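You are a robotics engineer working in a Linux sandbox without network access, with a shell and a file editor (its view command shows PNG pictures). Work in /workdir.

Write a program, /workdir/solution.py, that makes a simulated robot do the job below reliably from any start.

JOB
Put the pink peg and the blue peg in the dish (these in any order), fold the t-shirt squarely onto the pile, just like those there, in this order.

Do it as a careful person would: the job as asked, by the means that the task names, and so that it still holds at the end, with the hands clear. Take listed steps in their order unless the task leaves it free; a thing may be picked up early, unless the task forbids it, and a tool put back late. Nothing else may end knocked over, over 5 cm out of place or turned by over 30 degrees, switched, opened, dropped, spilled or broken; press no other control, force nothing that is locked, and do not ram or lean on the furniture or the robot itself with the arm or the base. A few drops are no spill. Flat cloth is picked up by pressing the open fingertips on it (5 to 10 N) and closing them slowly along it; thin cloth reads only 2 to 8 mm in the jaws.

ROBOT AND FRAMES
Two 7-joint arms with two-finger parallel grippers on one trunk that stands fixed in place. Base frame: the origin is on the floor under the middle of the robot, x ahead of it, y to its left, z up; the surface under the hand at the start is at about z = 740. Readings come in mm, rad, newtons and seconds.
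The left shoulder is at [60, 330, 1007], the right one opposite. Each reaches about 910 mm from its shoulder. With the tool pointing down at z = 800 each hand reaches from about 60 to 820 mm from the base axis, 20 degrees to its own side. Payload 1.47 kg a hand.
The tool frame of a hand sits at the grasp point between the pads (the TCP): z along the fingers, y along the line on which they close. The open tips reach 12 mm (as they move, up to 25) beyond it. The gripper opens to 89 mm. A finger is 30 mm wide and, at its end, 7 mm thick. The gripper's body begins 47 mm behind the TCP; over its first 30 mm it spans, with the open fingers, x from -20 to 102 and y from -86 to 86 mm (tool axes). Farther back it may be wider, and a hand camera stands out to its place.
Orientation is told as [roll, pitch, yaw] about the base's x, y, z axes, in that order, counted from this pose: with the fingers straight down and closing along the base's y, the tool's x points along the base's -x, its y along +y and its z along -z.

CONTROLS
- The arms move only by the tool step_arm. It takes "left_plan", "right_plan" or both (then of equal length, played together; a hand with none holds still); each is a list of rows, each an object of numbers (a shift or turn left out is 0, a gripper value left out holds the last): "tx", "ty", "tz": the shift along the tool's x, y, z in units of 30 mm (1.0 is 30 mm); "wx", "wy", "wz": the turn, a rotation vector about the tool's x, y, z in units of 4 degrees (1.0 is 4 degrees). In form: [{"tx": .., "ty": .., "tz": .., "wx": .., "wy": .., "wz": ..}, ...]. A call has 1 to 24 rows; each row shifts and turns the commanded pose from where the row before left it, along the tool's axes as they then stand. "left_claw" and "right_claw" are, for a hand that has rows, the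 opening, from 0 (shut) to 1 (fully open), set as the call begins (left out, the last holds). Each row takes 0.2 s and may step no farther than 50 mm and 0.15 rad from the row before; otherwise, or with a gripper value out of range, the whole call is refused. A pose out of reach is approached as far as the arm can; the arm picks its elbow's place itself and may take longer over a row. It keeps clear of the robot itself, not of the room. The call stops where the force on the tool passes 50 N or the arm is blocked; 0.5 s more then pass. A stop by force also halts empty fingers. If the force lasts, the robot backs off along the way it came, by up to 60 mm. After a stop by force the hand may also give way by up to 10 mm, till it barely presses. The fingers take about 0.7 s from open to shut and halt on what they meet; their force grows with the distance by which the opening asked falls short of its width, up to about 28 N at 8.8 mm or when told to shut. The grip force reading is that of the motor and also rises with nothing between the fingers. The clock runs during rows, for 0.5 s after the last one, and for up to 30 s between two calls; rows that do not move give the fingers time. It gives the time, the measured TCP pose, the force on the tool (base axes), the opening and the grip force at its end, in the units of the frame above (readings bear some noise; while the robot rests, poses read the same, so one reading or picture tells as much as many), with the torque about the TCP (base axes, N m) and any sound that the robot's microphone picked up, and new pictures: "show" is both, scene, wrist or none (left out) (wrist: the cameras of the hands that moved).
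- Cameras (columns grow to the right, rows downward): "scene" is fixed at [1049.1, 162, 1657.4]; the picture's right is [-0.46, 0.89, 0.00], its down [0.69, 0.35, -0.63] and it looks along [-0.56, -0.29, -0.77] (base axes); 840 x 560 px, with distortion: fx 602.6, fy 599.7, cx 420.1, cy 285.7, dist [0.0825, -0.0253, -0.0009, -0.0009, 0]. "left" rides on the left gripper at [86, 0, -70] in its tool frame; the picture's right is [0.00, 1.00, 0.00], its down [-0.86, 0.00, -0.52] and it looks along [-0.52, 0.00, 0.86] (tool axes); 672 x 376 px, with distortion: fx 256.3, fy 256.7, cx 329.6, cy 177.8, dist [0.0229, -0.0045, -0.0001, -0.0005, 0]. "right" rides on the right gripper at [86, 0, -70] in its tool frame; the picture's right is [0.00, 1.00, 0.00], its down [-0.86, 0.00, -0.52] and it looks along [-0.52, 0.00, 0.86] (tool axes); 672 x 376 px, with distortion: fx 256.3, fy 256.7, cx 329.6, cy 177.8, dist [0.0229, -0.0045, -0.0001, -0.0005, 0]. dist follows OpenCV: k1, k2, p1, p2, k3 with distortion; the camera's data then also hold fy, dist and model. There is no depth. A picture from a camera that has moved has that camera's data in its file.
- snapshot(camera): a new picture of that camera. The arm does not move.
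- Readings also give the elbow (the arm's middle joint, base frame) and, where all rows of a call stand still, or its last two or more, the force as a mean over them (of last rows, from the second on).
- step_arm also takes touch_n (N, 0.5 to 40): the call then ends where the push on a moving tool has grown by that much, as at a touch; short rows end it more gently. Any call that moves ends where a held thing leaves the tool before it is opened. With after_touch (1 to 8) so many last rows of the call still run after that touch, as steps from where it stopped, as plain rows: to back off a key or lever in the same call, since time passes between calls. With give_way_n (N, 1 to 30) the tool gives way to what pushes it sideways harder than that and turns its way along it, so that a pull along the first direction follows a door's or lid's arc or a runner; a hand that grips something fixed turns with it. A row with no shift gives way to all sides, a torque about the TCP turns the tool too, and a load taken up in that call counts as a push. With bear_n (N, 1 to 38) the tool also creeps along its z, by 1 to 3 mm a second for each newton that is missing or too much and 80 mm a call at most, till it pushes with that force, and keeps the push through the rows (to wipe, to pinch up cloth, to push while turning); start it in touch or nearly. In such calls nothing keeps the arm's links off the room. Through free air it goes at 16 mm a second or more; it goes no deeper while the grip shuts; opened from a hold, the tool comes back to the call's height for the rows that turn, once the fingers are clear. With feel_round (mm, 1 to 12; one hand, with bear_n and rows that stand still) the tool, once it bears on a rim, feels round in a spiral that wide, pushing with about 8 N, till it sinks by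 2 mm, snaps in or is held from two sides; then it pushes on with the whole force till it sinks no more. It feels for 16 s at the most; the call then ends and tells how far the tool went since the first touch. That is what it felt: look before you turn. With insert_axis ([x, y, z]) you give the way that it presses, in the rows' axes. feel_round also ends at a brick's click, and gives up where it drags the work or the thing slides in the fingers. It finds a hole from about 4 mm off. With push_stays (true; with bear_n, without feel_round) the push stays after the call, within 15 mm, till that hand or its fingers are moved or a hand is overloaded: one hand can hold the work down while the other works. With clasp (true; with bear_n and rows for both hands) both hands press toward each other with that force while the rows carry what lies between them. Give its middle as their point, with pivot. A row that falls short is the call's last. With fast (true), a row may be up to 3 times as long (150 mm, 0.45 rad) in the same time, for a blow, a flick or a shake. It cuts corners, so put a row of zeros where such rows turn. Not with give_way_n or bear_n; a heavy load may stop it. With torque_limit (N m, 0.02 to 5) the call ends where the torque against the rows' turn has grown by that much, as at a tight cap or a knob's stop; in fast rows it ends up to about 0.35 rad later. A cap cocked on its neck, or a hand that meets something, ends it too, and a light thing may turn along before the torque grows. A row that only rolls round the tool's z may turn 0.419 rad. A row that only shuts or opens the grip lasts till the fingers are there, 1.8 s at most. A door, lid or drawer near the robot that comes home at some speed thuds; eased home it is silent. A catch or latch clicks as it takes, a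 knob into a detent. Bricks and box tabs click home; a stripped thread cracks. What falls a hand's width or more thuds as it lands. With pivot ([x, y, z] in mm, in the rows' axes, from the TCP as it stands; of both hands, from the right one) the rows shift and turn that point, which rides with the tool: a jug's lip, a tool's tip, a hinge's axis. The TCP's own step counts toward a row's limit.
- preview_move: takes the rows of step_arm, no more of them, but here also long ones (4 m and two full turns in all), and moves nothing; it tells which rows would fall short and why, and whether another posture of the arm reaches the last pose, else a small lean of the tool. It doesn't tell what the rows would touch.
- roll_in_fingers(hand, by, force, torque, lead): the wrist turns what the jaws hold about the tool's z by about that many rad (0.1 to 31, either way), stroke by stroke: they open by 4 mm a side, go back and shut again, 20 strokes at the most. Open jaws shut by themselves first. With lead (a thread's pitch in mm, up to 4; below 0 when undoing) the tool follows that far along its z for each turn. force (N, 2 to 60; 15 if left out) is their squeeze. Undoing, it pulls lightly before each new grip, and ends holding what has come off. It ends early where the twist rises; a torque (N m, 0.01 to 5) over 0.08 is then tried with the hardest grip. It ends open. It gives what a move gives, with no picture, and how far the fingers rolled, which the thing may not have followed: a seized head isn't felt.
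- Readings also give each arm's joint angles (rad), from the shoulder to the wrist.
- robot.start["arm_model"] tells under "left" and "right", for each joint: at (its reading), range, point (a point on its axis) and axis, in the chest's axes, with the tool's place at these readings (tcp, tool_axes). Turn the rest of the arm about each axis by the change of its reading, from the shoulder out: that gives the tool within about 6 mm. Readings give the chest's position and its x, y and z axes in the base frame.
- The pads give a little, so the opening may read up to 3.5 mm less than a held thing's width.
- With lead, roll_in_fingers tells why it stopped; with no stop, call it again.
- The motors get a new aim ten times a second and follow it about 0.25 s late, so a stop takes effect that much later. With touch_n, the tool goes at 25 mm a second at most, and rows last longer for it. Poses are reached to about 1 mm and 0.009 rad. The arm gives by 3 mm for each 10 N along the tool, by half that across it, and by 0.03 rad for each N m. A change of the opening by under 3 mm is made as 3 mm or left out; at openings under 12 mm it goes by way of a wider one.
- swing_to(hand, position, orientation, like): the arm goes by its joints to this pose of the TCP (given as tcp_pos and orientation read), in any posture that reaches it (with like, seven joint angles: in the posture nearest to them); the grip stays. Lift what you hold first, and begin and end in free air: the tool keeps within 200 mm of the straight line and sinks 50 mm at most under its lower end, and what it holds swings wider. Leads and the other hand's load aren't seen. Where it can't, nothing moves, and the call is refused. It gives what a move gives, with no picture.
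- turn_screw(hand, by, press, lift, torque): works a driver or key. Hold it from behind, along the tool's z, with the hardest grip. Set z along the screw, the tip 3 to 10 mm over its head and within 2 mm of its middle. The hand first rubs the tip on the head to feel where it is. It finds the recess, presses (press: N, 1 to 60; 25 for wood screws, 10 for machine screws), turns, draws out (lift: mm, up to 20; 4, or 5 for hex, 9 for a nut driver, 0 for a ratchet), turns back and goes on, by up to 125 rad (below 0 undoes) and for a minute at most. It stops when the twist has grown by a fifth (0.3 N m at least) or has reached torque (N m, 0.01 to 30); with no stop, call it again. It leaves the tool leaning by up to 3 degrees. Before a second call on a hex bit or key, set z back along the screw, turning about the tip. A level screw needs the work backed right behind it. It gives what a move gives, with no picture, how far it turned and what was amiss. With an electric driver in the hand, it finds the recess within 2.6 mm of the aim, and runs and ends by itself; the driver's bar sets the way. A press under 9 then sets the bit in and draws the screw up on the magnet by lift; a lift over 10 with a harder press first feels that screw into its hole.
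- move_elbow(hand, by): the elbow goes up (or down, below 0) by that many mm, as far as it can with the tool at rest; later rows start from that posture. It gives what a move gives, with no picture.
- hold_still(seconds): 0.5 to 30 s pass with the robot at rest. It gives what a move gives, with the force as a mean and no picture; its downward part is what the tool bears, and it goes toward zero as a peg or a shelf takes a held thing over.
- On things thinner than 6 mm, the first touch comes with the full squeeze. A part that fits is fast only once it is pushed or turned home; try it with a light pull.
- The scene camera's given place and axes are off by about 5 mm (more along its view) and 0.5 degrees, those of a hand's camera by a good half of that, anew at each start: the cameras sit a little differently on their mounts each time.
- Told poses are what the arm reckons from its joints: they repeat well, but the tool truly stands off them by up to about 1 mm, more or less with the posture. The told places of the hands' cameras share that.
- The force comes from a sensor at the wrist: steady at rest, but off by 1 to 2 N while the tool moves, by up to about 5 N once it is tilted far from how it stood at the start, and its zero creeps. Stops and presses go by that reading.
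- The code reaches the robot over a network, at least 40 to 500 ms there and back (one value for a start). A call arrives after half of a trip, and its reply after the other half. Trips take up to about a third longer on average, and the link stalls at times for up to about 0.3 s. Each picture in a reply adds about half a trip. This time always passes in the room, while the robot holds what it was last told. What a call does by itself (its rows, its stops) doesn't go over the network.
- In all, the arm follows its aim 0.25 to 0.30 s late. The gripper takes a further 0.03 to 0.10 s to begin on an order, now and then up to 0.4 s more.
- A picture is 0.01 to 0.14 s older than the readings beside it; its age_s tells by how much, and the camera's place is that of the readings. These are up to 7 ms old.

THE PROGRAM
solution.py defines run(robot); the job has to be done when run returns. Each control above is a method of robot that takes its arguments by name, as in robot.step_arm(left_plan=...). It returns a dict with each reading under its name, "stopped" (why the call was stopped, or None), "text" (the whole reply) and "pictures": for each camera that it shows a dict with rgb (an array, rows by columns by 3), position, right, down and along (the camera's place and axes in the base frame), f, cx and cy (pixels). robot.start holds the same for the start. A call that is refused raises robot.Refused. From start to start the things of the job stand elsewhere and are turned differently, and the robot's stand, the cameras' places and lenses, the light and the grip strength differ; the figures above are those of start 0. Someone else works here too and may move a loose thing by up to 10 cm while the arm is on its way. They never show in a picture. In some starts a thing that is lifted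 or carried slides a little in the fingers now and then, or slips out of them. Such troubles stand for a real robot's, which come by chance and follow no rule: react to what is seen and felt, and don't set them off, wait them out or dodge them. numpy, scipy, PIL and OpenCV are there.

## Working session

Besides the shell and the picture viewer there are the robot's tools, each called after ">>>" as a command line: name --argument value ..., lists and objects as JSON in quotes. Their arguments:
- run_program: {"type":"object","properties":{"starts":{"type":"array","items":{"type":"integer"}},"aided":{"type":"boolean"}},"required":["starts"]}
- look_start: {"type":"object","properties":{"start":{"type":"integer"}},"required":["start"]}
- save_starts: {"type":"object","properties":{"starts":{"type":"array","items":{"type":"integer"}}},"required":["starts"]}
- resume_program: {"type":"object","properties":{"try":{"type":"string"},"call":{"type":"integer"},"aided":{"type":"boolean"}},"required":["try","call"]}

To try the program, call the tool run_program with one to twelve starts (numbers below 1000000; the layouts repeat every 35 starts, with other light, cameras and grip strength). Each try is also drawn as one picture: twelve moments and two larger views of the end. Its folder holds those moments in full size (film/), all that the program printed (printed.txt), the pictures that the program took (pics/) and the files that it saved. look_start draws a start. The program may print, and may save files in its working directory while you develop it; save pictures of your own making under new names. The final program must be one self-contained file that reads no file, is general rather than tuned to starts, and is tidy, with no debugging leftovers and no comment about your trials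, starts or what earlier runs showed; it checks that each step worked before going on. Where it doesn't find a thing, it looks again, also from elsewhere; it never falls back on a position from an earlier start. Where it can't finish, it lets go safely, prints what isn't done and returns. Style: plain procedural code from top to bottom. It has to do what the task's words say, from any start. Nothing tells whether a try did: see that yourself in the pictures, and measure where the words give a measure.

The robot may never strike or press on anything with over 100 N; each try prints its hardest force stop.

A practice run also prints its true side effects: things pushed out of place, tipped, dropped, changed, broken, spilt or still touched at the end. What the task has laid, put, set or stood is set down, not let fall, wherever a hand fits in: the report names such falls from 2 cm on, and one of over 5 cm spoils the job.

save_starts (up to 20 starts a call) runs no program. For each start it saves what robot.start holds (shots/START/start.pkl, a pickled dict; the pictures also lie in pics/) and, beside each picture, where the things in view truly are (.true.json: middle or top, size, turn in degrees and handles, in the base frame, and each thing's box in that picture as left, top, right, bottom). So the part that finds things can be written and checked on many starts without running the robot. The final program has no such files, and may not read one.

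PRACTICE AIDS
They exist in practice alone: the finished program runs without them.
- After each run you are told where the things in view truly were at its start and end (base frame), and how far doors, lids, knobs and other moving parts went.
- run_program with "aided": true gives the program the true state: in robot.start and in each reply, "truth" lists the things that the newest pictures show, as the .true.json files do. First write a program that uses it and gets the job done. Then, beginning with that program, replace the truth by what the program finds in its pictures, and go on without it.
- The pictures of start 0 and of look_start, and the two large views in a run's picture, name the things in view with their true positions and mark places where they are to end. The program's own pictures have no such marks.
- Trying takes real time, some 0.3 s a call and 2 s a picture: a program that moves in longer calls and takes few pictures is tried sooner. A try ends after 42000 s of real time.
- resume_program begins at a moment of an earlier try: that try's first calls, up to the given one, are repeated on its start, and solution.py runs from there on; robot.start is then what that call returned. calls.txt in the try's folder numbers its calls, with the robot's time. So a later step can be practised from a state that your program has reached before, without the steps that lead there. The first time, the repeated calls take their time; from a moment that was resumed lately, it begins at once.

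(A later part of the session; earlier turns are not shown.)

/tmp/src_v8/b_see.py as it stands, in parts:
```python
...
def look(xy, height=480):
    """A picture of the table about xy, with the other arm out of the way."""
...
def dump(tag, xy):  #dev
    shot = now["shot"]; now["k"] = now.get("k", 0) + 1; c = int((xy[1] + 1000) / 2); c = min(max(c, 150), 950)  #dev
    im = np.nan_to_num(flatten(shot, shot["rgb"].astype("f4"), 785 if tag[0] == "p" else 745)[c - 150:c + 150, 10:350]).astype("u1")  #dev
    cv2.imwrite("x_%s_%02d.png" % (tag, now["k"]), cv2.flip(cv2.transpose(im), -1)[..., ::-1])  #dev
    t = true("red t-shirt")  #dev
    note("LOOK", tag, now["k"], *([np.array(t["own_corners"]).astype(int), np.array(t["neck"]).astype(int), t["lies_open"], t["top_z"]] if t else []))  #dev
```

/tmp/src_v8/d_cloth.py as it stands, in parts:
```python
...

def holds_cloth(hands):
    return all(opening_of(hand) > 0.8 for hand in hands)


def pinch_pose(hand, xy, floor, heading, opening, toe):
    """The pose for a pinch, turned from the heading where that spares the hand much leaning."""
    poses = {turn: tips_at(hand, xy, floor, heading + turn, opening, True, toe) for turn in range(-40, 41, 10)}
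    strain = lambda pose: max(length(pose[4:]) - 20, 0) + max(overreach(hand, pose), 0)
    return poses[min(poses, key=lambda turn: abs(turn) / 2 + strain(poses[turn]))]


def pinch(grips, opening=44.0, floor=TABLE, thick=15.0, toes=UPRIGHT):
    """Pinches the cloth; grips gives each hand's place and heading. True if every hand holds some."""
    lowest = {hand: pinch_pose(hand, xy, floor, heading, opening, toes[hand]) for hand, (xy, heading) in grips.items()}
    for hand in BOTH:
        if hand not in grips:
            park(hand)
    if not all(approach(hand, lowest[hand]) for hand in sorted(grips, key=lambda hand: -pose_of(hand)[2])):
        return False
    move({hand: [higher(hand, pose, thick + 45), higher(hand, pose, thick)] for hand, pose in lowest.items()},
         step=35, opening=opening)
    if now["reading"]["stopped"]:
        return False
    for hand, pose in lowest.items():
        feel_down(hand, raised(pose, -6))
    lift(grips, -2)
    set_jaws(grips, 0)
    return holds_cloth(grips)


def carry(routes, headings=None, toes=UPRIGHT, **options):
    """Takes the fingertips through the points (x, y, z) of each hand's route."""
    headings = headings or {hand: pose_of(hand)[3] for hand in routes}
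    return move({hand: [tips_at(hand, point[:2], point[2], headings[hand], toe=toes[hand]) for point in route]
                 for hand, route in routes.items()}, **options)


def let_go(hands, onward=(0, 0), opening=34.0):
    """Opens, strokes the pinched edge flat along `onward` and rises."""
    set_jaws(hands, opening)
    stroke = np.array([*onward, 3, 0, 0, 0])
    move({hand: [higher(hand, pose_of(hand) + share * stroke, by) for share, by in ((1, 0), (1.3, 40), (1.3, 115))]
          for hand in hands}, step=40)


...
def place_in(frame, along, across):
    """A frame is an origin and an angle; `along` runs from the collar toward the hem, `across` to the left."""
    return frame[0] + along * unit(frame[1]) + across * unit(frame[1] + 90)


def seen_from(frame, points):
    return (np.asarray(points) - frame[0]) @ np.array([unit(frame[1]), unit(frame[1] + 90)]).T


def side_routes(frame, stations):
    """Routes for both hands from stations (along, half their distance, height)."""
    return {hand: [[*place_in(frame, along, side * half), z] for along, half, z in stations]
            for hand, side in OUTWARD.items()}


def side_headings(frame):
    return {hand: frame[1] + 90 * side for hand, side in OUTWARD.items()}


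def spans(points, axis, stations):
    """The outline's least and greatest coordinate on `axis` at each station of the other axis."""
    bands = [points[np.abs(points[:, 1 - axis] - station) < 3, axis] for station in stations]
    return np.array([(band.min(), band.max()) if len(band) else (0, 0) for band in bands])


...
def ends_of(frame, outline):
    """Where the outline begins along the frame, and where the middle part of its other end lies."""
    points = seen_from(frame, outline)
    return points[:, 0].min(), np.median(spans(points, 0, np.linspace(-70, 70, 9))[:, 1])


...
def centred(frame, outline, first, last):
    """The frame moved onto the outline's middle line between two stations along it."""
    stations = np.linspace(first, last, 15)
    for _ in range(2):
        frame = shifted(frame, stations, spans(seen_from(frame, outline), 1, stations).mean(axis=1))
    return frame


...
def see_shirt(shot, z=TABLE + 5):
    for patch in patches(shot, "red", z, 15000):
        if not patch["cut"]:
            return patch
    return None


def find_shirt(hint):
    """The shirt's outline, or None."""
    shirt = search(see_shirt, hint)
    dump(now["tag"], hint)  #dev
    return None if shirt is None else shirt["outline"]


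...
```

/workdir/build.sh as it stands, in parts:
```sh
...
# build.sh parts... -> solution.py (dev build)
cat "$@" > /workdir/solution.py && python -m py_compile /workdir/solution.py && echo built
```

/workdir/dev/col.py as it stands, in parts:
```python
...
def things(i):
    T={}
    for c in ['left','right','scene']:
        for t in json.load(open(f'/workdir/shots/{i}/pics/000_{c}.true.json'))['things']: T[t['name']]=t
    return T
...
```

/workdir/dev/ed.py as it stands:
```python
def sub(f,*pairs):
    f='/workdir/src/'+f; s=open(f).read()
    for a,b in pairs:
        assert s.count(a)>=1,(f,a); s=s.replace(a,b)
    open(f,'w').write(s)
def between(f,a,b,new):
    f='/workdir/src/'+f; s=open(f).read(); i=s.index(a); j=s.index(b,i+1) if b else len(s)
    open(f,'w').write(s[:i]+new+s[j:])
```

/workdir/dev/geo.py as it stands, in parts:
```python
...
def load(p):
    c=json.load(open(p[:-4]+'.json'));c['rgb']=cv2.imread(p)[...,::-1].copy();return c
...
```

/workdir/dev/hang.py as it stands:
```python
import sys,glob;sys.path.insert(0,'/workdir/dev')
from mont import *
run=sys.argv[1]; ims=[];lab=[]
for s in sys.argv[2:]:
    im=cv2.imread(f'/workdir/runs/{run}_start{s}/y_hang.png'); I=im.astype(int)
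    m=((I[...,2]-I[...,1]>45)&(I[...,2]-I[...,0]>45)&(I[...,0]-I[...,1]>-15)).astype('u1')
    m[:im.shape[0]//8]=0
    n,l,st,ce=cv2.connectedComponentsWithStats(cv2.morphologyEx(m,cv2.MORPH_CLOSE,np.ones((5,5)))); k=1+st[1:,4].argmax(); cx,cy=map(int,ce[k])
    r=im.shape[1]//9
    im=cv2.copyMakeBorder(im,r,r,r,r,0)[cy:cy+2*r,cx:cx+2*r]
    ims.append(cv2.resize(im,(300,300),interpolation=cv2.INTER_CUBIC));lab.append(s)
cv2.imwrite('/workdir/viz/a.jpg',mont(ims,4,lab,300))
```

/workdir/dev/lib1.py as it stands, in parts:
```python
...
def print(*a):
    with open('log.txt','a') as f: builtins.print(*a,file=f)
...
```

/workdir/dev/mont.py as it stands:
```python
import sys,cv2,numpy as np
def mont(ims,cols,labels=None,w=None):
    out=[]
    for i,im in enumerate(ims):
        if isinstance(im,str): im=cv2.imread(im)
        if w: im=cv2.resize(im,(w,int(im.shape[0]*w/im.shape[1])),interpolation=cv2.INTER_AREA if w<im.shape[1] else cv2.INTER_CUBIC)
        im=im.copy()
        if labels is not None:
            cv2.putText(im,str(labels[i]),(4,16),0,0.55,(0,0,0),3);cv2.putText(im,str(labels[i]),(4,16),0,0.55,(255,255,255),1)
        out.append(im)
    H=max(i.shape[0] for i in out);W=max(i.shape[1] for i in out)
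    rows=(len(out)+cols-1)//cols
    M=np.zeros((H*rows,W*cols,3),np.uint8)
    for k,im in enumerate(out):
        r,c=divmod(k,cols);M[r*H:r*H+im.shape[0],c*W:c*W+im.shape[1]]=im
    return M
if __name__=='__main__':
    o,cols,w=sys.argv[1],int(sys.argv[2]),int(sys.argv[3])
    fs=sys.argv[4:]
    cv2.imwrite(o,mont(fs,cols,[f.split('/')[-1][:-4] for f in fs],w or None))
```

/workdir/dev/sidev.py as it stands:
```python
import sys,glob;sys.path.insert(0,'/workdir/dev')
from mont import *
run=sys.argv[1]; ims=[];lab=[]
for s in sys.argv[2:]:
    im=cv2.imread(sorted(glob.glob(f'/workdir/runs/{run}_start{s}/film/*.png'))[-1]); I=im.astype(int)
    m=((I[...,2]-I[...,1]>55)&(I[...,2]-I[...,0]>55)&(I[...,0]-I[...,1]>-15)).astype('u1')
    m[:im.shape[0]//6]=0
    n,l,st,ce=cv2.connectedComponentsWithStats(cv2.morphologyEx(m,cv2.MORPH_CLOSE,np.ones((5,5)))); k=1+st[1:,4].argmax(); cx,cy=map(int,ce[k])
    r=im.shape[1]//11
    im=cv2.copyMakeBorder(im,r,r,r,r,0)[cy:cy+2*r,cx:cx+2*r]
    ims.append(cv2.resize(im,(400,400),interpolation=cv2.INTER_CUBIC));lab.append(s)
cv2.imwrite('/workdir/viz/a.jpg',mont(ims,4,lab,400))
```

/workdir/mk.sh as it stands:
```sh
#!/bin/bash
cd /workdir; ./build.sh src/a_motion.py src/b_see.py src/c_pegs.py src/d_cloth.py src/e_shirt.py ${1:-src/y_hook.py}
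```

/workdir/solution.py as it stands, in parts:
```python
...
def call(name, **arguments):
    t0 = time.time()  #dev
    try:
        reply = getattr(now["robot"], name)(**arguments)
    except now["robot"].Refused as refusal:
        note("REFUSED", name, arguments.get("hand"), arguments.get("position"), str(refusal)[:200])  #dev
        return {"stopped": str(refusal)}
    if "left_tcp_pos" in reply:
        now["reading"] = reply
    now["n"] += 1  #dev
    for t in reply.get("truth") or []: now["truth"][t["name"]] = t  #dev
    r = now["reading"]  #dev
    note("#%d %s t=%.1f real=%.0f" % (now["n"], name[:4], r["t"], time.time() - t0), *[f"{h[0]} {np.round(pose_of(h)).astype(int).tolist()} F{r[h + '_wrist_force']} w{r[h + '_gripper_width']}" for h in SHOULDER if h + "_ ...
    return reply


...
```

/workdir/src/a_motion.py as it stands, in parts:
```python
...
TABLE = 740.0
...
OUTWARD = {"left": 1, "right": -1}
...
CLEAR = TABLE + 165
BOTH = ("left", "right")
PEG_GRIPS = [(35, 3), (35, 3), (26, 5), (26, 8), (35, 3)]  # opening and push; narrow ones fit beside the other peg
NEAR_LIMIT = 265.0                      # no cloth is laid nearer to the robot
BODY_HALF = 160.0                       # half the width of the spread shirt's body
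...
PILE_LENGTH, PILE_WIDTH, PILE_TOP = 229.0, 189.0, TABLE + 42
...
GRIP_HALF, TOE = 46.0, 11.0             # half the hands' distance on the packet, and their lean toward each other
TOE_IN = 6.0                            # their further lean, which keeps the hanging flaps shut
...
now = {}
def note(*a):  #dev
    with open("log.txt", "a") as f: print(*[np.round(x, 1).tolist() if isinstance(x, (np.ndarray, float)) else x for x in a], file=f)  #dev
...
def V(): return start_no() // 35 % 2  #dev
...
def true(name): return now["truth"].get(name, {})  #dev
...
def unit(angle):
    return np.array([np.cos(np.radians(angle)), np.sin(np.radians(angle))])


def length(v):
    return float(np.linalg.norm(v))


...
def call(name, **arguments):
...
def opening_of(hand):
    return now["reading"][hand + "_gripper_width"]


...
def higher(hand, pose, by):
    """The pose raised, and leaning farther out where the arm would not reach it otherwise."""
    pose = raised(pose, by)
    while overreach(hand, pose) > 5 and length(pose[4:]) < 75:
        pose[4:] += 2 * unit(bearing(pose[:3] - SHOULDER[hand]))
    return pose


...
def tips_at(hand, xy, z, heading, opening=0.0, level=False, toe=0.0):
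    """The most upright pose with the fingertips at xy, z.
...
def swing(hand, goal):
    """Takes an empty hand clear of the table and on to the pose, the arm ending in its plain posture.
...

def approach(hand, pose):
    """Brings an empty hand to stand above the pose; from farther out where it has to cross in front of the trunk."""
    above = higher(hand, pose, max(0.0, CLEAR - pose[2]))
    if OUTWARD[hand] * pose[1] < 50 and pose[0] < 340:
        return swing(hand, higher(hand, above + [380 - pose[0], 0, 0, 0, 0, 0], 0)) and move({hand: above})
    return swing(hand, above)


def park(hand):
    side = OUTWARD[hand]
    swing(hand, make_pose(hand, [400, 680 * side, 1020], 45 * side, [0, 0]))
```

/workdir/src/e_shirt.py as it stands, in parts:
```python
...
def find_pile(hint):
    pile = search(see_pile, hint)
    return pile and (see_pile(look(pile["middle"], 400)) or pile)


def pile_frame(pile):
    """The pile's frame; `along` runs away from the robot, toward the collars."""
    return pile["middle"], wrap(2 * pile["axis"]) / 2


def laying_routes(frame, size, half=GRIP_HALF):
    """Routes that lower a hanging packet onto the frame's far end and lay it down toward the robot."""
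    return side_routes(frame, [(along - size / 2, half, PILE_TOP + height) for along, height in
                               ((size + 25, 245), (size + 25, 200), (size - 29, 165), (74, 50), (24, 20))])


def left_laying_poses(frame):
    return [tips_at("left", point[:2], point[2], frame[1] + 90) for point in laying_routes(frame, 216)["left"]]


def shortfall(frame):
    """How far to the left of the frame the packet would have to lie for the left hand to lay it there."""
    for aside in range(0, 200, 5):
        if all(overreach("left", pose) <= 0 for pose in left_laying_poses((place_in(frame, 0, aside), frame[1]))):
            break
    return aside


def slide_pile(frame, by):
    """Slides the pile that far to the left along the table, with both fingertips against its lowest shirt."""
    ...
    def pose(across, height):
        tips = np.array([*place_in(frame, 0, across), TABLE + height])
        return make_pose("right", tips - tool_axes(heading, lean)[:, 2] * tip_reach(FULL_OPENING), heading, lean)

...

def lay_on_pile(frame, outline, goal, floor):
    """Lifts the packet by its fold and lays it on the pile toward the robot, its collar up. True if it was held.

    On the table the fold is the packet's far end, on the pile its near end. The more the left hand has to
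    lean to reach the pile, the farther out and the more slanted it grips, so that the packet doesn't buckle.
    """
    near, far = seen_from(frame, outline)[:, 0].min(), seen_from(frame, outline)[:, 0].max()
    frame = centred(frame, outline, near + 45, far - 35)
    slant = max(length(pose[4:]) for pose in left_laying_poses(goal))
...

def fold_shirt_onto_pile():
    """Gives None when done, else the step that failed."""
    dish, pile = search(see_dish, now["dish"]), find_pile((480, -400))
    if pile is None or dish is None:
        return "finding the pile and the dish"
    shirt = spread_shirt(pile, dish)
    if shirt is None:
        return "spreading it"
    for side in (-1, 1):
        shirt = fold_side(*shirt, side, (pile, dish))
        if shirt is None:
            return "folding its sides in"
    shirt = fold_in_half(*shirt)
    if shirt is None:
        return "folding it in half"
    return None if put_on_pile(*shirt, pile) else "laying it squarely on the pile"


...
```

View /workdir/viz/a.jpg

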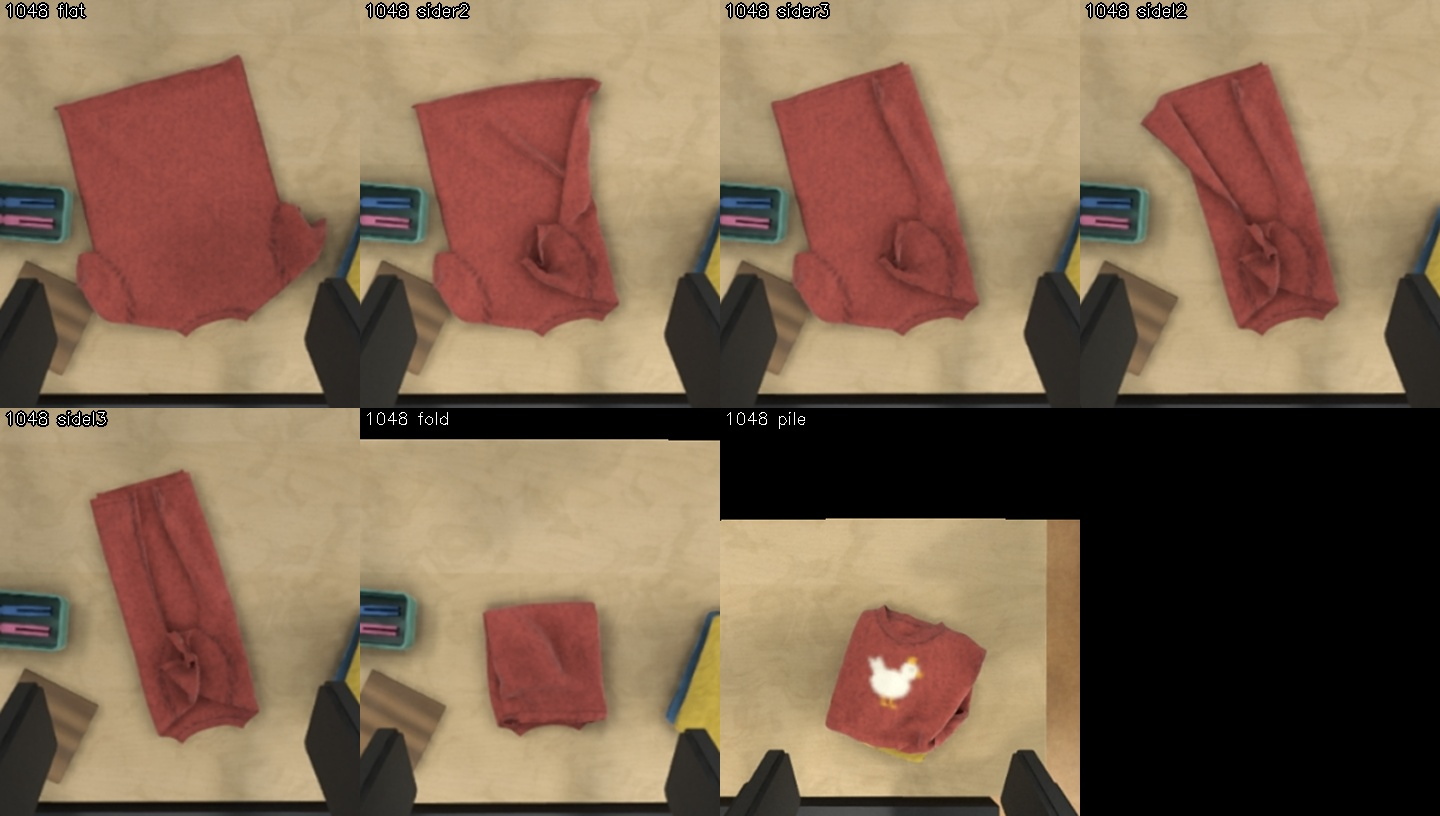

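```bash
cd /workdir; cat > dev/pk.py <<'EOF'
import sys,glob,re,numpy as np
for run in sys.argv[1:]:
  for d in sorted(glob.glob(f'runs/{run}_start*')):
    L=open(d+'/log.txt').read().split('\n')
    si=[i for i,l in enumerate(L) if l.startswith('STRIP')]
    pi=[i for i,l in enumerate(L) if l.startswith('PACKET')]
    ei=[i for i,l in enumerate(L) if l.startswith('END')]
    if not pi or not ei: continue
    num=lambda l:[float(x) for x in re.findall(r'-?\d+\.?\d*',l)]
    s=num(L[si[-1]]); p=num(L[pi[0]]); e=num(L[ei[0]])
    ws=[]
    for l in L[pi[0]:ei[0]]:
        w=re.findall(r' w(\d+\.\d)',l)
        if len(w)==2 and float(w[0])<20: ws.append(w)
    hw=[]
    for l in L[si[-1]:pi[0]]:
        w=re.findall(r' w(\d+\.\d)',l)
        if len(w)==2 and float(w[0])<20: hw.append((w,re.findall(r'F(\[[^\]]*\])',l),re.findall(r'[lr] \[([^\]]*)\]',l)))
    rr=np.array(e[4:12]); ll=np.array(e[12:20])
    print(d[5:].replace('_start','_'), 'ang %5.1f d %5.1f'%(s[2],p[2]-s[2]), 'size %d'%p[3], 'pinch',*ws[0],'->',*ws[-1], '| hem', *hw[0][0], 'hd', [x.split(',')[3] for x in hw[-1][2]], '| W %d..%d'%((ll-rr).min(),(ll-rr).max()), 'ext',int(e[1]),int(e[3]),'L',int(e[0]),int(e[2]))
EOF
python dev/pk.py 016 018 019; rm -f viz/a.jpg; python dev/hang.py 019 1048 1053 1075 1064
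```

```text
016_701 ang  -2.0 d  -0.9 size 212 pinch 7.6 7.9 -> 6.8 7.6 | hem 3.6 3.6 hd [' 88', ' -92'] | W 178..184 ext -93 93 L -116 120
016_710 ang  -7.0 d   1.1 size 215 pinch 4.3 5.9 -> 3.1 5.6 | hem 2.5 3.1 hd [' 93', ' -97'] | W 176..185 ext -96 90 L -107 121
016_722 ang  -6.1 d   2.5 size 210 pinch 8.8 7.2 -> 8.8 6.7 | hem 3.2 3.5 hd [' 94', ' -96'] | W 169..180 ext -91 92 L -117 120
016_738 ang  -3.2 d  -1.3 size 207 pinch 7.6 6.8 -> 6.8 6.8 | hem 3.6 3.2 hd [' 97', ' -93'] | W 169..176 ext -94 88 L -113 112
016_746 ang  -0.0 d  -0.6 size 212 pinch 6.8 5.6 -> 6.0 5.6 | hem 3.6 2.8 hd [' 90', ' -90'] | W 169..175 ext -89 87 L -118 118
016_762 ang  -4.3 d   2.0 size 218 pinch 6.5 6.0 -> 6.5 5.2 | hem 2.9 3.6 hd [' 86', ' -94'] | W 173..201 ext -95 109 L -118 111
016_776 ang -16.9 d  -1.2 size 212 pinch 7.2 6.4 -> 6.4 6.4 | hem 4.0 2.9 hd [' 73', ' -104'] | W 176..190 ext -90 101 L -119 118
016_785 ang  -9.1 d   3.9 size 215 pinch 8.4 6.4 -> 7.6 5.6 | hem 3.6 3.6 hd [' 81', ' -99'] | W 172..187 ext -96 91 L -116 116
016_798 ang  -2.9 d  -0.1 size 209 pinch 7.2 6.4 -> 7.2 6.1 | hem 4.5 2.9 hd [' 87', ' -93'] | W 175..185 ext -97 90 L -124 117
016_822 ang   1.0 d  -2.7 size 220 pinch 4.4 7.0 -> 4.1 6.3 | hem 3.0 3.3 hd [' 91', ' -89'] | W 169..189 ext -95 96 L -117 118
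016_826 ang -20.2 d   0.6 size 211 pinch 6.0 5.6 -> 5.2 5.2 | hem 3.6 3.2 hd [' 90', ' -110'] | W 168..195 ext -85 112 L -112 118
016_838 ang   9.3 d  -6.4 size 212 pinch 5.5 5.9 -> 5.5 5.5 | hem 3.3 3.0 hd [' 99', ' -110'] | W 175..192 ext -99 95 L -116 114
018_738 ang  -4.7 d  -3.2 size 211 pinch 5.1 7.6 -> 4.4 7.2 | hem 3.2 3.2 hd [' 95', ' -95'] | W 178..184 ext -93 92 L -114 119
018_762 ang  -0.0 d   2.2 size 218 pinch 7.5 5.2 -> 7.5 5.2 | hem 3.1 3.9 hd [' 90', ' -90'] | W 178..189 ext -98 92 L -125 106
018_910 ang   0.0 d   2.9 size 211 pinch 7.5 6.9 -> 7.2 6.3 | hem 3.6 3.9 hd [' 90', ' -90'] | W 186..201 ext -89 114 L -113 119
018_918 ang -23.9 d  -0.8 size 209 pinch 6.4 6.4 -> 6.0 6.4 | hem 3.6 2.8 hd [' 66', ' -103'] | W 172..181 ext -93 88 L -113 113
018_919 ang  -6.1 d   8.3 size 209 pinch 6.8 6.0 -> 6.5 5.5 | hem 4.3 3.1 hd [' 104', ' -96'] | W 188..205 ext -104 101 L -126 109
018_924 ang  13.2 d   2.3 size 213 pinch 8.7 6.8 -> 8.0 6.1 | hem 3.4 3.4 hd [' 104', ' -77'] | W 176..198 ext -92 106 L -113 125
018_928 ang  -5.7 d  -0.8 size 215 pinch 7.9 7.2 -> 7.6 6.8 | hem 3.6 3.2 hd [' 95', ' -96'] | W 174..180 ext -93 88 L -119 109
018_933 ang  13.7 d  -9.1 size 214 pinch 7.7 6.1 -> 7.7 6.1 | hem 4.5 3.5 hd [' 104', ' -116'] | W 170..184 ext -91 93 L -122 101
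018_935 ang  -9.5 d  -0.6 size 218 pinch 4.0 4.0 -> 4.0 3.6 | hem 2.6 2.6 hd [' 80', ' -99'] | W 182..216 ext -115 107 L -112 125
018_939 ang -21.5 d  -0.7 size 218 pinch 7.2 6.4 -> 6.4 6.0 | hem 4.4 2.4 hd [' 68', ' -102'] | W 185..196 ext -102 96 L -115 113
018_940 ang -17.1 d   3.6 size 207 pinch 7.6 6.8 -> 6.8 6.8 | hem 2.9 3.2 hd [' 93', ' -107'] | W 169..183 ext -94 96 L -121 111
018_944 ang  -8.1 d   2.3 size 216 pinch 4.8 6.4 -> 4.8 6.4 | hem 3.6 2.8 hd [' 82', ' -108'] | W 189..198 ext -97 101 L -114 118
019_1015 ang   0.5 d  -0.5 size 212 pinch 6.4 6.0 -> 6.0 5.6 | hem 4.8 3.6 hd [' 91', ' -89'] | W 180..193 ext -92 104 L -109 125
019_1023 ang -26.6 d  -0.7 size 216 pinch 6.4 5.2 -> 5.6 4.8 | hem 4.0 4.4 hd [' 63', ' -102'] | W 181..199 ext -104 95 L -103 125
019_1032 ang   0.0 d   3.0 size 216 pinch 5.2 6.4 -> 4.8 6.0 | hem 3.2 3.6 hd [' 90', ' -90'] | W 171..189 ext -88 103 L -110 121
019_1048 ang  14.9 d -10.2 size 214 pinch 6.1 2.9 -> 5.5 2.5 | hem 3.2 3.2 hd [' 105', ' -115'] | W 176..219 ext -119 103 L -102 124
019_1053 ang   1.4 d   1.1 size 214 pinch 5.2 8.0 -> 4.0 7.6 | hem 4.0 4.0 hd [' 91', ' -88'] | W 170..176 ext -89 88 L -110 120
019_1059 ang  24.4 d  -4.1 size 217 pinch 5.9 6.8 -> 5.7 5.9 | hem 4.1 4.1 hd [' 113', ' -36'] | W 176..182 ext -87 95 L -113 113
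019_1060 ang   0.5 d   1.4 size 217 pinch 8.1 6.9 -> 7.2 6.3 | hem 3.3 5.1 hd [' 91', ' -89'] | W 177..188 ext -90 102 L -118 115
019_1064 ang  11.7 d  -1.1 size 221 pinch 5.1 7.7 -> 4.5 7.2 | hem 3.2 3.5 hd [' 102', ' -78'] | W 177..194 ext -97 100 L -111 129
019_1075 ang -13.4 d   0.7 size 218 pinch 5.6 7.8 -> 5.3 7.1 | hem 2.8 2.8 hd [' 77', ' -104'] | W 172..196 ext -97 100 L -104 125
019_1077 ang   0.0 d  -1.5 size 213 pinch 6.0 7.2 -> 6.0 6.8 | hem 4.0 4.0 hd [' 90', ' -90'] | W 176..190 ext -90 102 L -117 120
019_1080 ang -12.5 d   3.3 size 215 pinch 6.8 7.2 -> 6.0 6.5 | hem 3.5 6.5 hd [' 78', ' -102'] | W 174..188 ext -96 99 L -115 112
019_1081 ang -27.2 d  -4.4 size 217 pinch 8.3 5.8 -> 8.0 5.8 | hem 3.8 3.8 hd [' 63', ' -99'] | W 178..186 ext -94 93 L -115 123
```

View /workdir/viz/a.jpg

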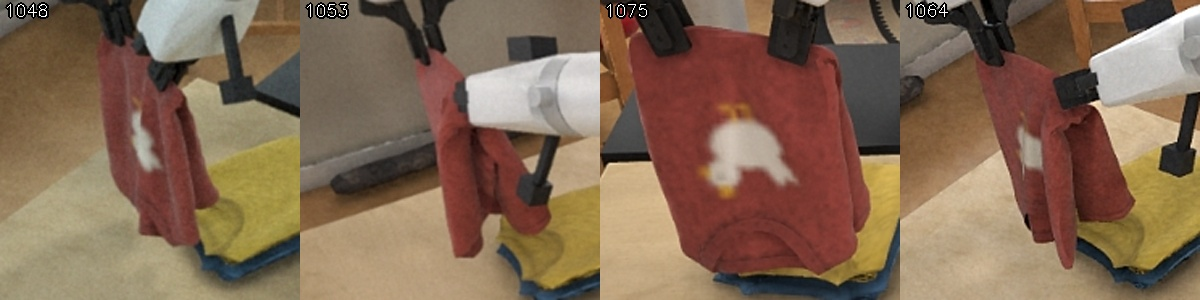

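```bash
cd /workdir; cat > dev/forces.py <<'EOF'
import sys,glob,re,numpy as np
for run in sys.argv[1:]:
  for d in sorted(glob.glob(f'runs/{run}_start*')):
    tag=''
    for l in open(d+'/log.txt'):
        if not l.startswith('#'): tag=l.split()[0]; continue
        for f in re.findall(r'F\[([^\]]*)\]',l):
            v=np.array([float(x) for x in f.split(',')])
            if np.hypot(v[0],v[1])>6 or abs(v[2])>12:
                print(d[5:].replace('_start','_'),tag,l[:170].strip()); break
EOF
python dev/forces.py 016 018 019; rm -f viz/a.jpg; python dev/sidev.py 019 1053 1060 1075 1077 1064 1059 1081 1080 1023 1048 1015 1032
```

```text
019_1048 PACKET #200 step t=357.1 real=2 l [335, -194, 904, 72, -7, -10] F[28.8, -3.7, -4.0] w43.5
019_1048 SHORT #201 step t=358.4 real=3 l [333, -195, 905, 72, -7, -10] F[29.3, -4.5, -3.9] w43.5 r [284, -290, 903, -108, 1, -11] F[-29.7, 4.8, 4.0] w44.1
019_1048 SHORT #202 step t=360.1 real=3 l [332, -191, 1024, 74, -9, -10] F[40.1, -7.9, 0.1] w43.5 r [290, -289, 1023, -107, 3, -12] F[-40.7, 7.3, -0.8] w44.1
```

View /workdir/viz/a.jpg

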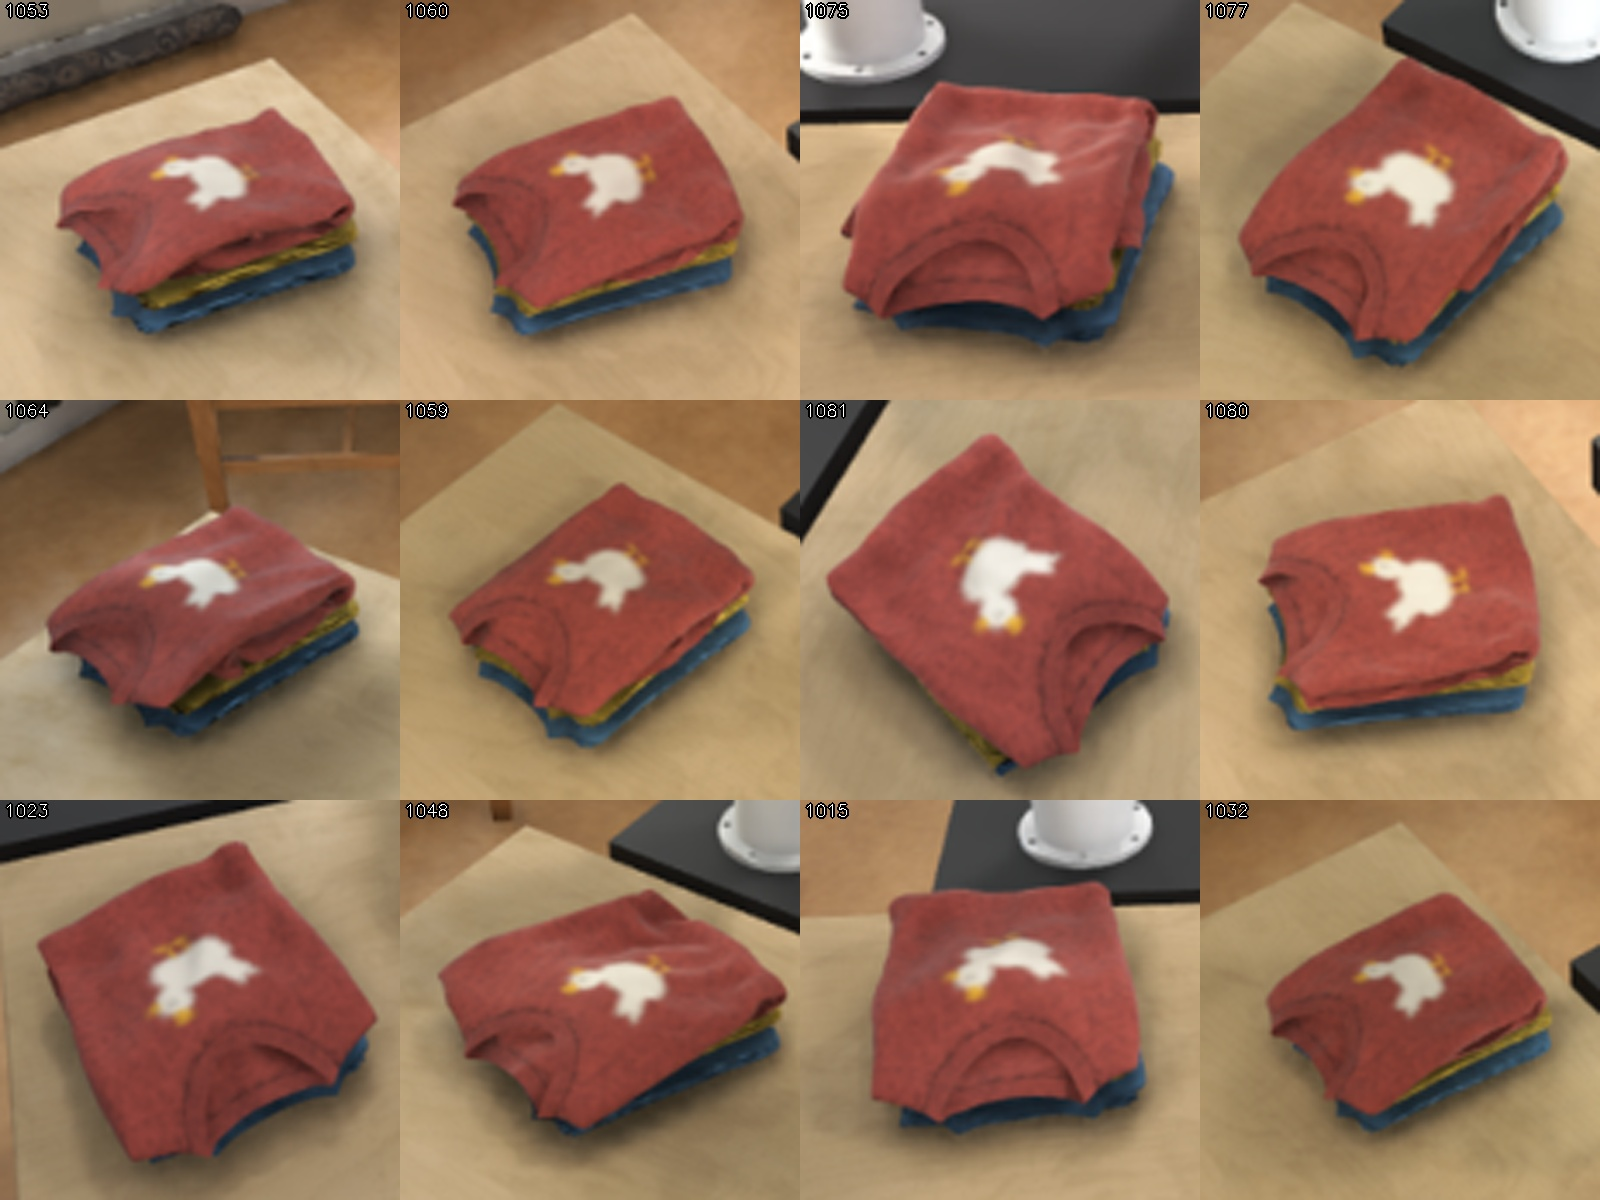

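```bash
cd /workdir; cat > dev/flapv.py <<'EOF'
import sys,glob,re,json,numpy as np,cv2
sys.path.insert(0,'/workdir')
from PIL import Image
import importlib.util
spec=importlib.util.spec_from_file_location('s','/workdir/solution.py'); S=importlib.util.module_from_spec(spec); spec.loader.exec_module(S)
def shots(d):
    out={}
    for j in sorted(glob.glob(d+'/pics/*.json')):
        if j.endswith('true.json'): continue
        out[j]=json.load(open(j))
    return out
tiles=[]
for a in sys.argv[1:]:
    run,st=a.split('_'); d=f'runs/{run}_start{st}'
    L=open(d+'/log.txt').read().split('\n')
    num=lambda l:[float(x) for x in re.findall(r'-?\d+\.?\d*',l)]
    si=[i for i,l in enumerate(L) if l.startswith('STRIP')][-1]; s=num(L[si])
    pi=[i for i,l in enumerate(L) if l.startswith('PACKET')][0]; p=num(L[pi])
    ks=[i for i,l in enumerate(L) if ' snap ' in l]
    js=[j for j in shots(d) if not j.split('/')[-1].startswith('000')]
    k0=max(n for n,i in enumerate(ks) if i<si); k1=min(n for n,i in enumerate(ks) if i>si)
    w=[re.findall(r' w(\d+\.\d)',l) for l in L[pi:]]; w=[x for x in w if len(x)==2 and float(x[0])<20][0]
    col=[]
    for k,fr,z in ((k0,s,752),(k1,s,765)):
        c=json.load(open(js[k])); c=c.get('camera',c) if 'position' not in c else c
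        rgb=np.array(Image.open(js[k][:-5]+'.png').convert('RGB'))
        al,ac=np.meshgrid(np.arange(240,-230,-1.0),np.arange(130,-130,-1.0),indexing='ij')
        P=np.dstack([fr[0]+al*np.cos(np.radians(fr[2]))-ac*np.sin(np.radians(fr[2])),fr[1]+al*np.sin(np.radians(fr[2]))+ac*np.cos(np.radians(fr[2])),al*0+z])-c['position']
        u,v,dd=(P@np.array(c[x]) for x in ('right','down','along')); u/=dd; v/=dd; r2=u*u+v*v; k1_,k2_=c['dist'][:2]; rad=1+r2*(k1_+r2*k2_)
        im=cv2.remap(rgb,(c['cx']+c['f']*u*rad).astype('f4'),(c['cy']+c.get('fy',c['f'])*v*rad).astype('f4'),cv2.INTER_CUBIC)
        g=im[...,0].astype('f4'); g=np.clip(128+3.5*(g-cv2.GaussianBlur(g,(0,0),12)),0,255).astype('u1'); im=(0.5*im+0.5*g[...,None]).astype('u1')
        y=int(240-(s[3]+237))
        for x in (130-46,130+46): cv2.circle(im,(x,y+12),3,(0,255,255),-1)
        if k==k1: im=im[170:]
        col.append(im)
    t=np.vstack(col).copy(); cv2.putText(t,a+' '+'/'.join(w),(2,14),0,0.5,(255,255,255),1); tiles.append(t)
cv2.imwrite('viz/a.jpg',np.hstack(tiles)[...,::-1])
EOF
rm -f viz/a.jpg; python dev/flapv.py 019_1048 018_935 016_710 016_822 018_944 019_1060 019_1015
```

```text
(no output)
```

View /workdir/viz/a.jpg

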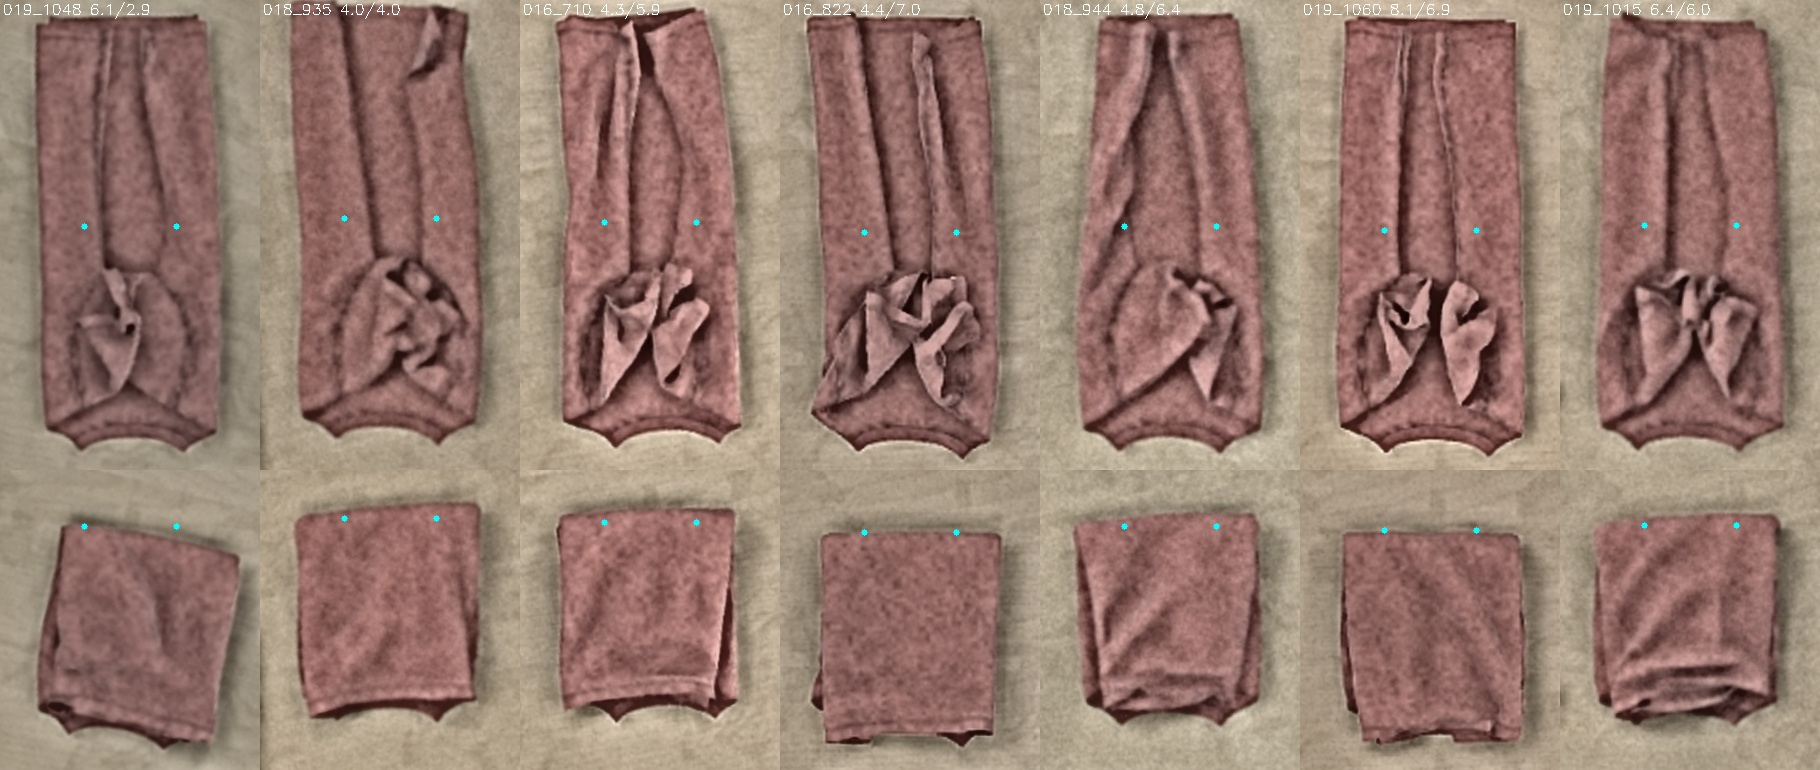

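```bash
cd /workdir; cp -r src /tmp/src_v9; cat dev/ed.py; cat > /tmp/e10.py <<'EOF'
from ed import *
between('e_shirt.py','def lay_on_pile(','def fold_shirt_onto_pile(','''def lay_on_pile(frame, outline, goal, opening, least):
    """Lifts the packet by its fold and lays it at the goal toward the robot, its collar up.

    False, with the packet left on the table, unless both jaws hold at least `least` mm of it.
    The more the left hand has to lean to reach the goal, the farther out and the more slanted it grips.
    """
    near, far = ends_of(frame, outline)
    frame = centred(frame, outline, near + 45, far - 35)
    slant = max(length(pose[4:]) for pose in left_laying_poses(goal))
    aside, toe = np.interp(slant, [35, 65], [0, 6]), np.interp(slant, [30, 50], [TOE, 20])
    frame, goal = ((place_in(each, 0, aside), each[1]) for each in (frame, goal))
    half, points = GRIP_HALF + aside, seen_from(frame, outline)
    edges = spans(points, 0, [half, -half])[:, 1]
    size = edges.mean() - points[:, 0].min()
    note("PACKET", frame[0], frame[1], size, np.ptp(spans(points, 1, np.linspace(near + 40, far - 15, 5)), axis=1), "PILE", *goal, true("folded yellow t-shirt").get("centre"), true("folded yellow t-shirt").get("yaw"), "slant", slant)  #dev
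    grips = {hand: (place_in(frame, edge + 10 - opening / 2, side * half), frame[1] + 90 * side)
             for (hand, side), edge in zip(OUTWARD.items(), edges)}
    held = pinch(grips, opening, thick=45, toes={"left": toe, "right": TOE}) and holds_cloth(BOTH, least)
    toes = {"left": toe + TOE_IN, "right": TOE + TOE_IN}
    lifting = [(edges.mean() - back, half, TABLE + height) for back, height in ((12, 15), (30, 70), (60, 160), (100, 302))]
    if held:
        carry(side_routes(frame, lifting[1:2]), toes=toes, step=35)
        held = holds_cloth(BOTH)
        carry(side_routes(frame, lifting[2:] if held else lifting[:1]), toes=toes, step=35)
    if held:
        laying = laying_routes(goal, size, half)
        carry({hand: route[:1] for hand, route in laying.items()}, side_headings(goal), toes, step=30)
        cv2.imwrite("y_hang.png", call("snapshot", camera="scene")["pictures"]["scene"]["rgb"][..., ::-1])  #dev
        carry({hand: route[1:] for hand, route in laying.items()}, side_headings(goal), toes, step=30)
    let_go(BOTH, -20 * unit(goal[1]) * held, 44)
    return held


def covers_pile(frame):
    """True if the packet is seen lying with all four edges close to the pile's."""
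    shirt = see_shirt(look(frame[0], 400), PILE_TOP + 10)
    dump("pile", frame[0])  #dev
    if shirt is None:
        return False
    points = seen_from(frame, shirt["outline"])
    note("END", points.min(axis=0), points.max(axis=0), *spans(points, 1, np.linspace(-80, 60, 8)).T.astype(int), true("red t-shirt").get("top_z"), true("folded yellow t-shirt").get("centre"), true("folded yellow t-shirt").get("yaw"))  #dev
    edges = np.array([-points.min(axis=0), points.max(axis=0)])
    return np.abs(edges - [PILE_LENGTH / 2, PILE_WIDTH / 2]).max() < 22


def put_on_pile(frame, outline, pile):
    """True once the packet lies squarely on the pile. A pile out of the left hand's reach is slid nearer and back."""
    home = pile_frame(pile)
    if shortfall(home) > 15:
        slide_pile(home, shortfall(home) + 10)
    for opening, least in PACKET_GRIPS:
        if V() and opening == 44: least = 99  #dev
        pile = find_pile(pile["middle"])
        if pile is None:
            return False
        goal = pile_frame(pile)
        now["tag"] = "fold"  #dev
        if lay_on_pile(frame, outline, goal, opening, least):
            break
        outline = find_shirt(place_in(frame, -80, 0))
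        if outline is None:
            break
    astray = seen_from(goal, home[0])[1]
    if astray < -15:
        slide_pile(goal, astray)
        goal = place_in(goal, 0, astray), goal[1]
    return covers_pile(goal)


''')
sub('d_cloth.py',('''def holds_cloth(hands):
    return all(opening_of(hand) > 0.8 for hand in hands)''','''def holds_cloth(hands, least=0.8):
    return all(opening_of(hand) > least for hand in hands)'''),
('def pinch_pose(hand, xy, floor, heading, opening, toe):','def pinch_pose(hand, xy, heading, opening, toe):'),
('tips_at(hand, xy, floor, heading + turn','tips_at(hand, xy, TABLE, heading + turn'),
('opening=44.0, floor=TABLE, thick','opening=44.0, thick'),
('pinch_pose(hand, xy, floor, heading, opening, toes[hand])','pinch_pose(hand, xy, heading, opening, toes[hand])'))
between('a_motion.py','def approach(','def park(','''def approach(hand, pose):
    """Brings an empty hand to stand above the pose."""
    return swing(hand, higher(hand, pose, max(0.0, CLEAR - pose[2])))


''')
sub('a_motion.py',('NEAR_LIMIT =','PACKET_GRIPS = [(44, 3.6), (52, 3.6), (52, 0.8)]  # opening, and the least reading that counts as all layers\nNEAR_LIMIT ='))
EOF
PYTHONPATH=dev python /tmp/e10.py && ./mk.sh && diff /tmp/src_v8/a_motion.py src/a_motion.py; cat dev/replay.py
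```

```text
def sub(f,*pairs):
    f='/workdir/src/'+f; s=open(f).read()
    for a,b in pairs:
        assert s.count(a)>=1,(f,a); s=s.replace(a,b)
    open(f,'w').write(s)
def between(f,a,b,new):
    f='/workdir/src/'+f; s=open(f).read(); i=s.index(a); j=s.index(b,i+1) if b else len(s)
    open(f,'w').write(s[:i]+new+s[j:])
built
24a25
> PACKET_GRIPS = [(44, 3.6), (52, 3.6), (52, 0.8)]  # opening, and the least reading that counts as all layers
25a27
> BODY_HALF = 160.0                       # half the width of the spread shirt's body
28c30
< CREASE, HEM_CREASE = 90.0, 67.0         # the side creases' distance from the middle line
---
> CREASE, HEM_CREASE = 89.0, 70.0         # the side creases' distance from the middle line
31c33
< TOE_IN = 12.0                           # the left hand's further lean, which keeps the upper flap shut
---
> TOE_IN = 6.0                            # their further lean, which keeps the hanging flaps shut
77c79,83
<     reply = getattr(now["robot"], name)(**arguments)
---
>     try:
>         reply = getattr(now["robot"], name)(**arguments)
>     except now["robot"].Refused as refusal:
>         note("REFUSED", name, arguments.get("hand"), arguments.get("position"), str(refusal)[:200])  #dev
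>         return {"stopped": str(refusal)}
234c240,243
<     """Takes an empty hand clear of the table and on to the pose, the arm ending in its plain posture."""
---
>     """Takes an empty hand clear of the table and on to the pose, the arm ending in its plain posture.
> 
>     A hand that is hemmed in first draws back in a straight line toward its own side.
>     """
240,243c249,252
<     for _ in range(3):
<         try:
<             call("swing_to", hand=hand, position=goal[:3].tolist(), orientation=orientation.tolist(),
<                  like=plain_posture(hand, goal))
---
>     for _ in range(4):
>         if pose_of(hand)[2] >= CLEAR - 30 and not call(
>                 "swing_to", hand=hand, position=goal[:3].tolist(), orientation=orientation.tolist(),
>                 like=plain_posture(hand, goal))["stopped"]:
245,249c254,255
<         except now["robot"].Refused as refusal:
<             note("REFUSED", hand, goal, str(refusal)[:200])  #dev
<             pose = pose_of(hand)
<             roomy = np.array([450, 250 * OUTWARD[hand], CLEAR + 100]) - pose[:3]
<             move({hand: pose + [*(roomy * min(1, 100 / length(roomy))), 0, 0, 0]})
---
>         back = np.array([450, 250 * OUTWARD[hand], CLEAR + 150]) - pose_of(hand)[:3]
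>         move({hand: pose_of(hand) + [*(back * min(1, 100 / length(back))), 0, 0, 0]})
254,258c260,261
<     """Brings an empty hand to stand above the pose; from farther out where it has to cross in front of the trunk."""
<     above = higher(hand, pose, max(0.0, CLEAR - pose[2]))
<     if OUTWARD[hand] * pose[1] < 50 and pose[0] < 340:
<         return swing(hand, higher(hand, above + [380 - pose[0], 0, 0, 0, 0, 0], 0)) and move({hand: above})
<     return swing(hand, above)
---
>     """Brings an empty hand to stand above the pose."""
>     return swing(hand, higher(hand, pose, max(0.0, CLEAR - pose[2])))
# replay.py run start : runs solution.py kinematically on the shirt pictures of an earlier try
import sys,inspect;sys.path.insert(0,'/workdir/dev')
from pic import *
import fake
run,s=sys.argv[1],int(sys.argv[2]); K=int(os.environ.get("K",0))
L=open(f'/workdir/runs/{run}_start{s}/log.txt').read().split('\n'); P=pics(run,s)
seq=[P[sum('PIC' in l for l in L[:i])-1] for i,l in enumerate(L) if l.startswith('LOOK')]
os.makedirs(f'/tmp/fake_start{s+35*K}',exist_ok=True);os.chdir(f'/tmp/fake_start{s+35*K}');open('log.txt','w')
class Fk(fake.Fake):
    def snapshot(s,camera):
        fn=[x.function for x in inspect.stack()]
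        if {'find_shirt','crease_seen','misfit'}&set(fn): return {'pictures':{camera:shot(seq.pop(0) if len(seq)>1 else seq[0])}}
        return {'pictures':{camera:s.start['pictures']['scene']}}
S.put_peg_in_dish=lambda *a:True
if len(sys.argv)>3: S.shortfall=lambda *a:int(sys.argv[3])
S.run(Fk(s%35))
```

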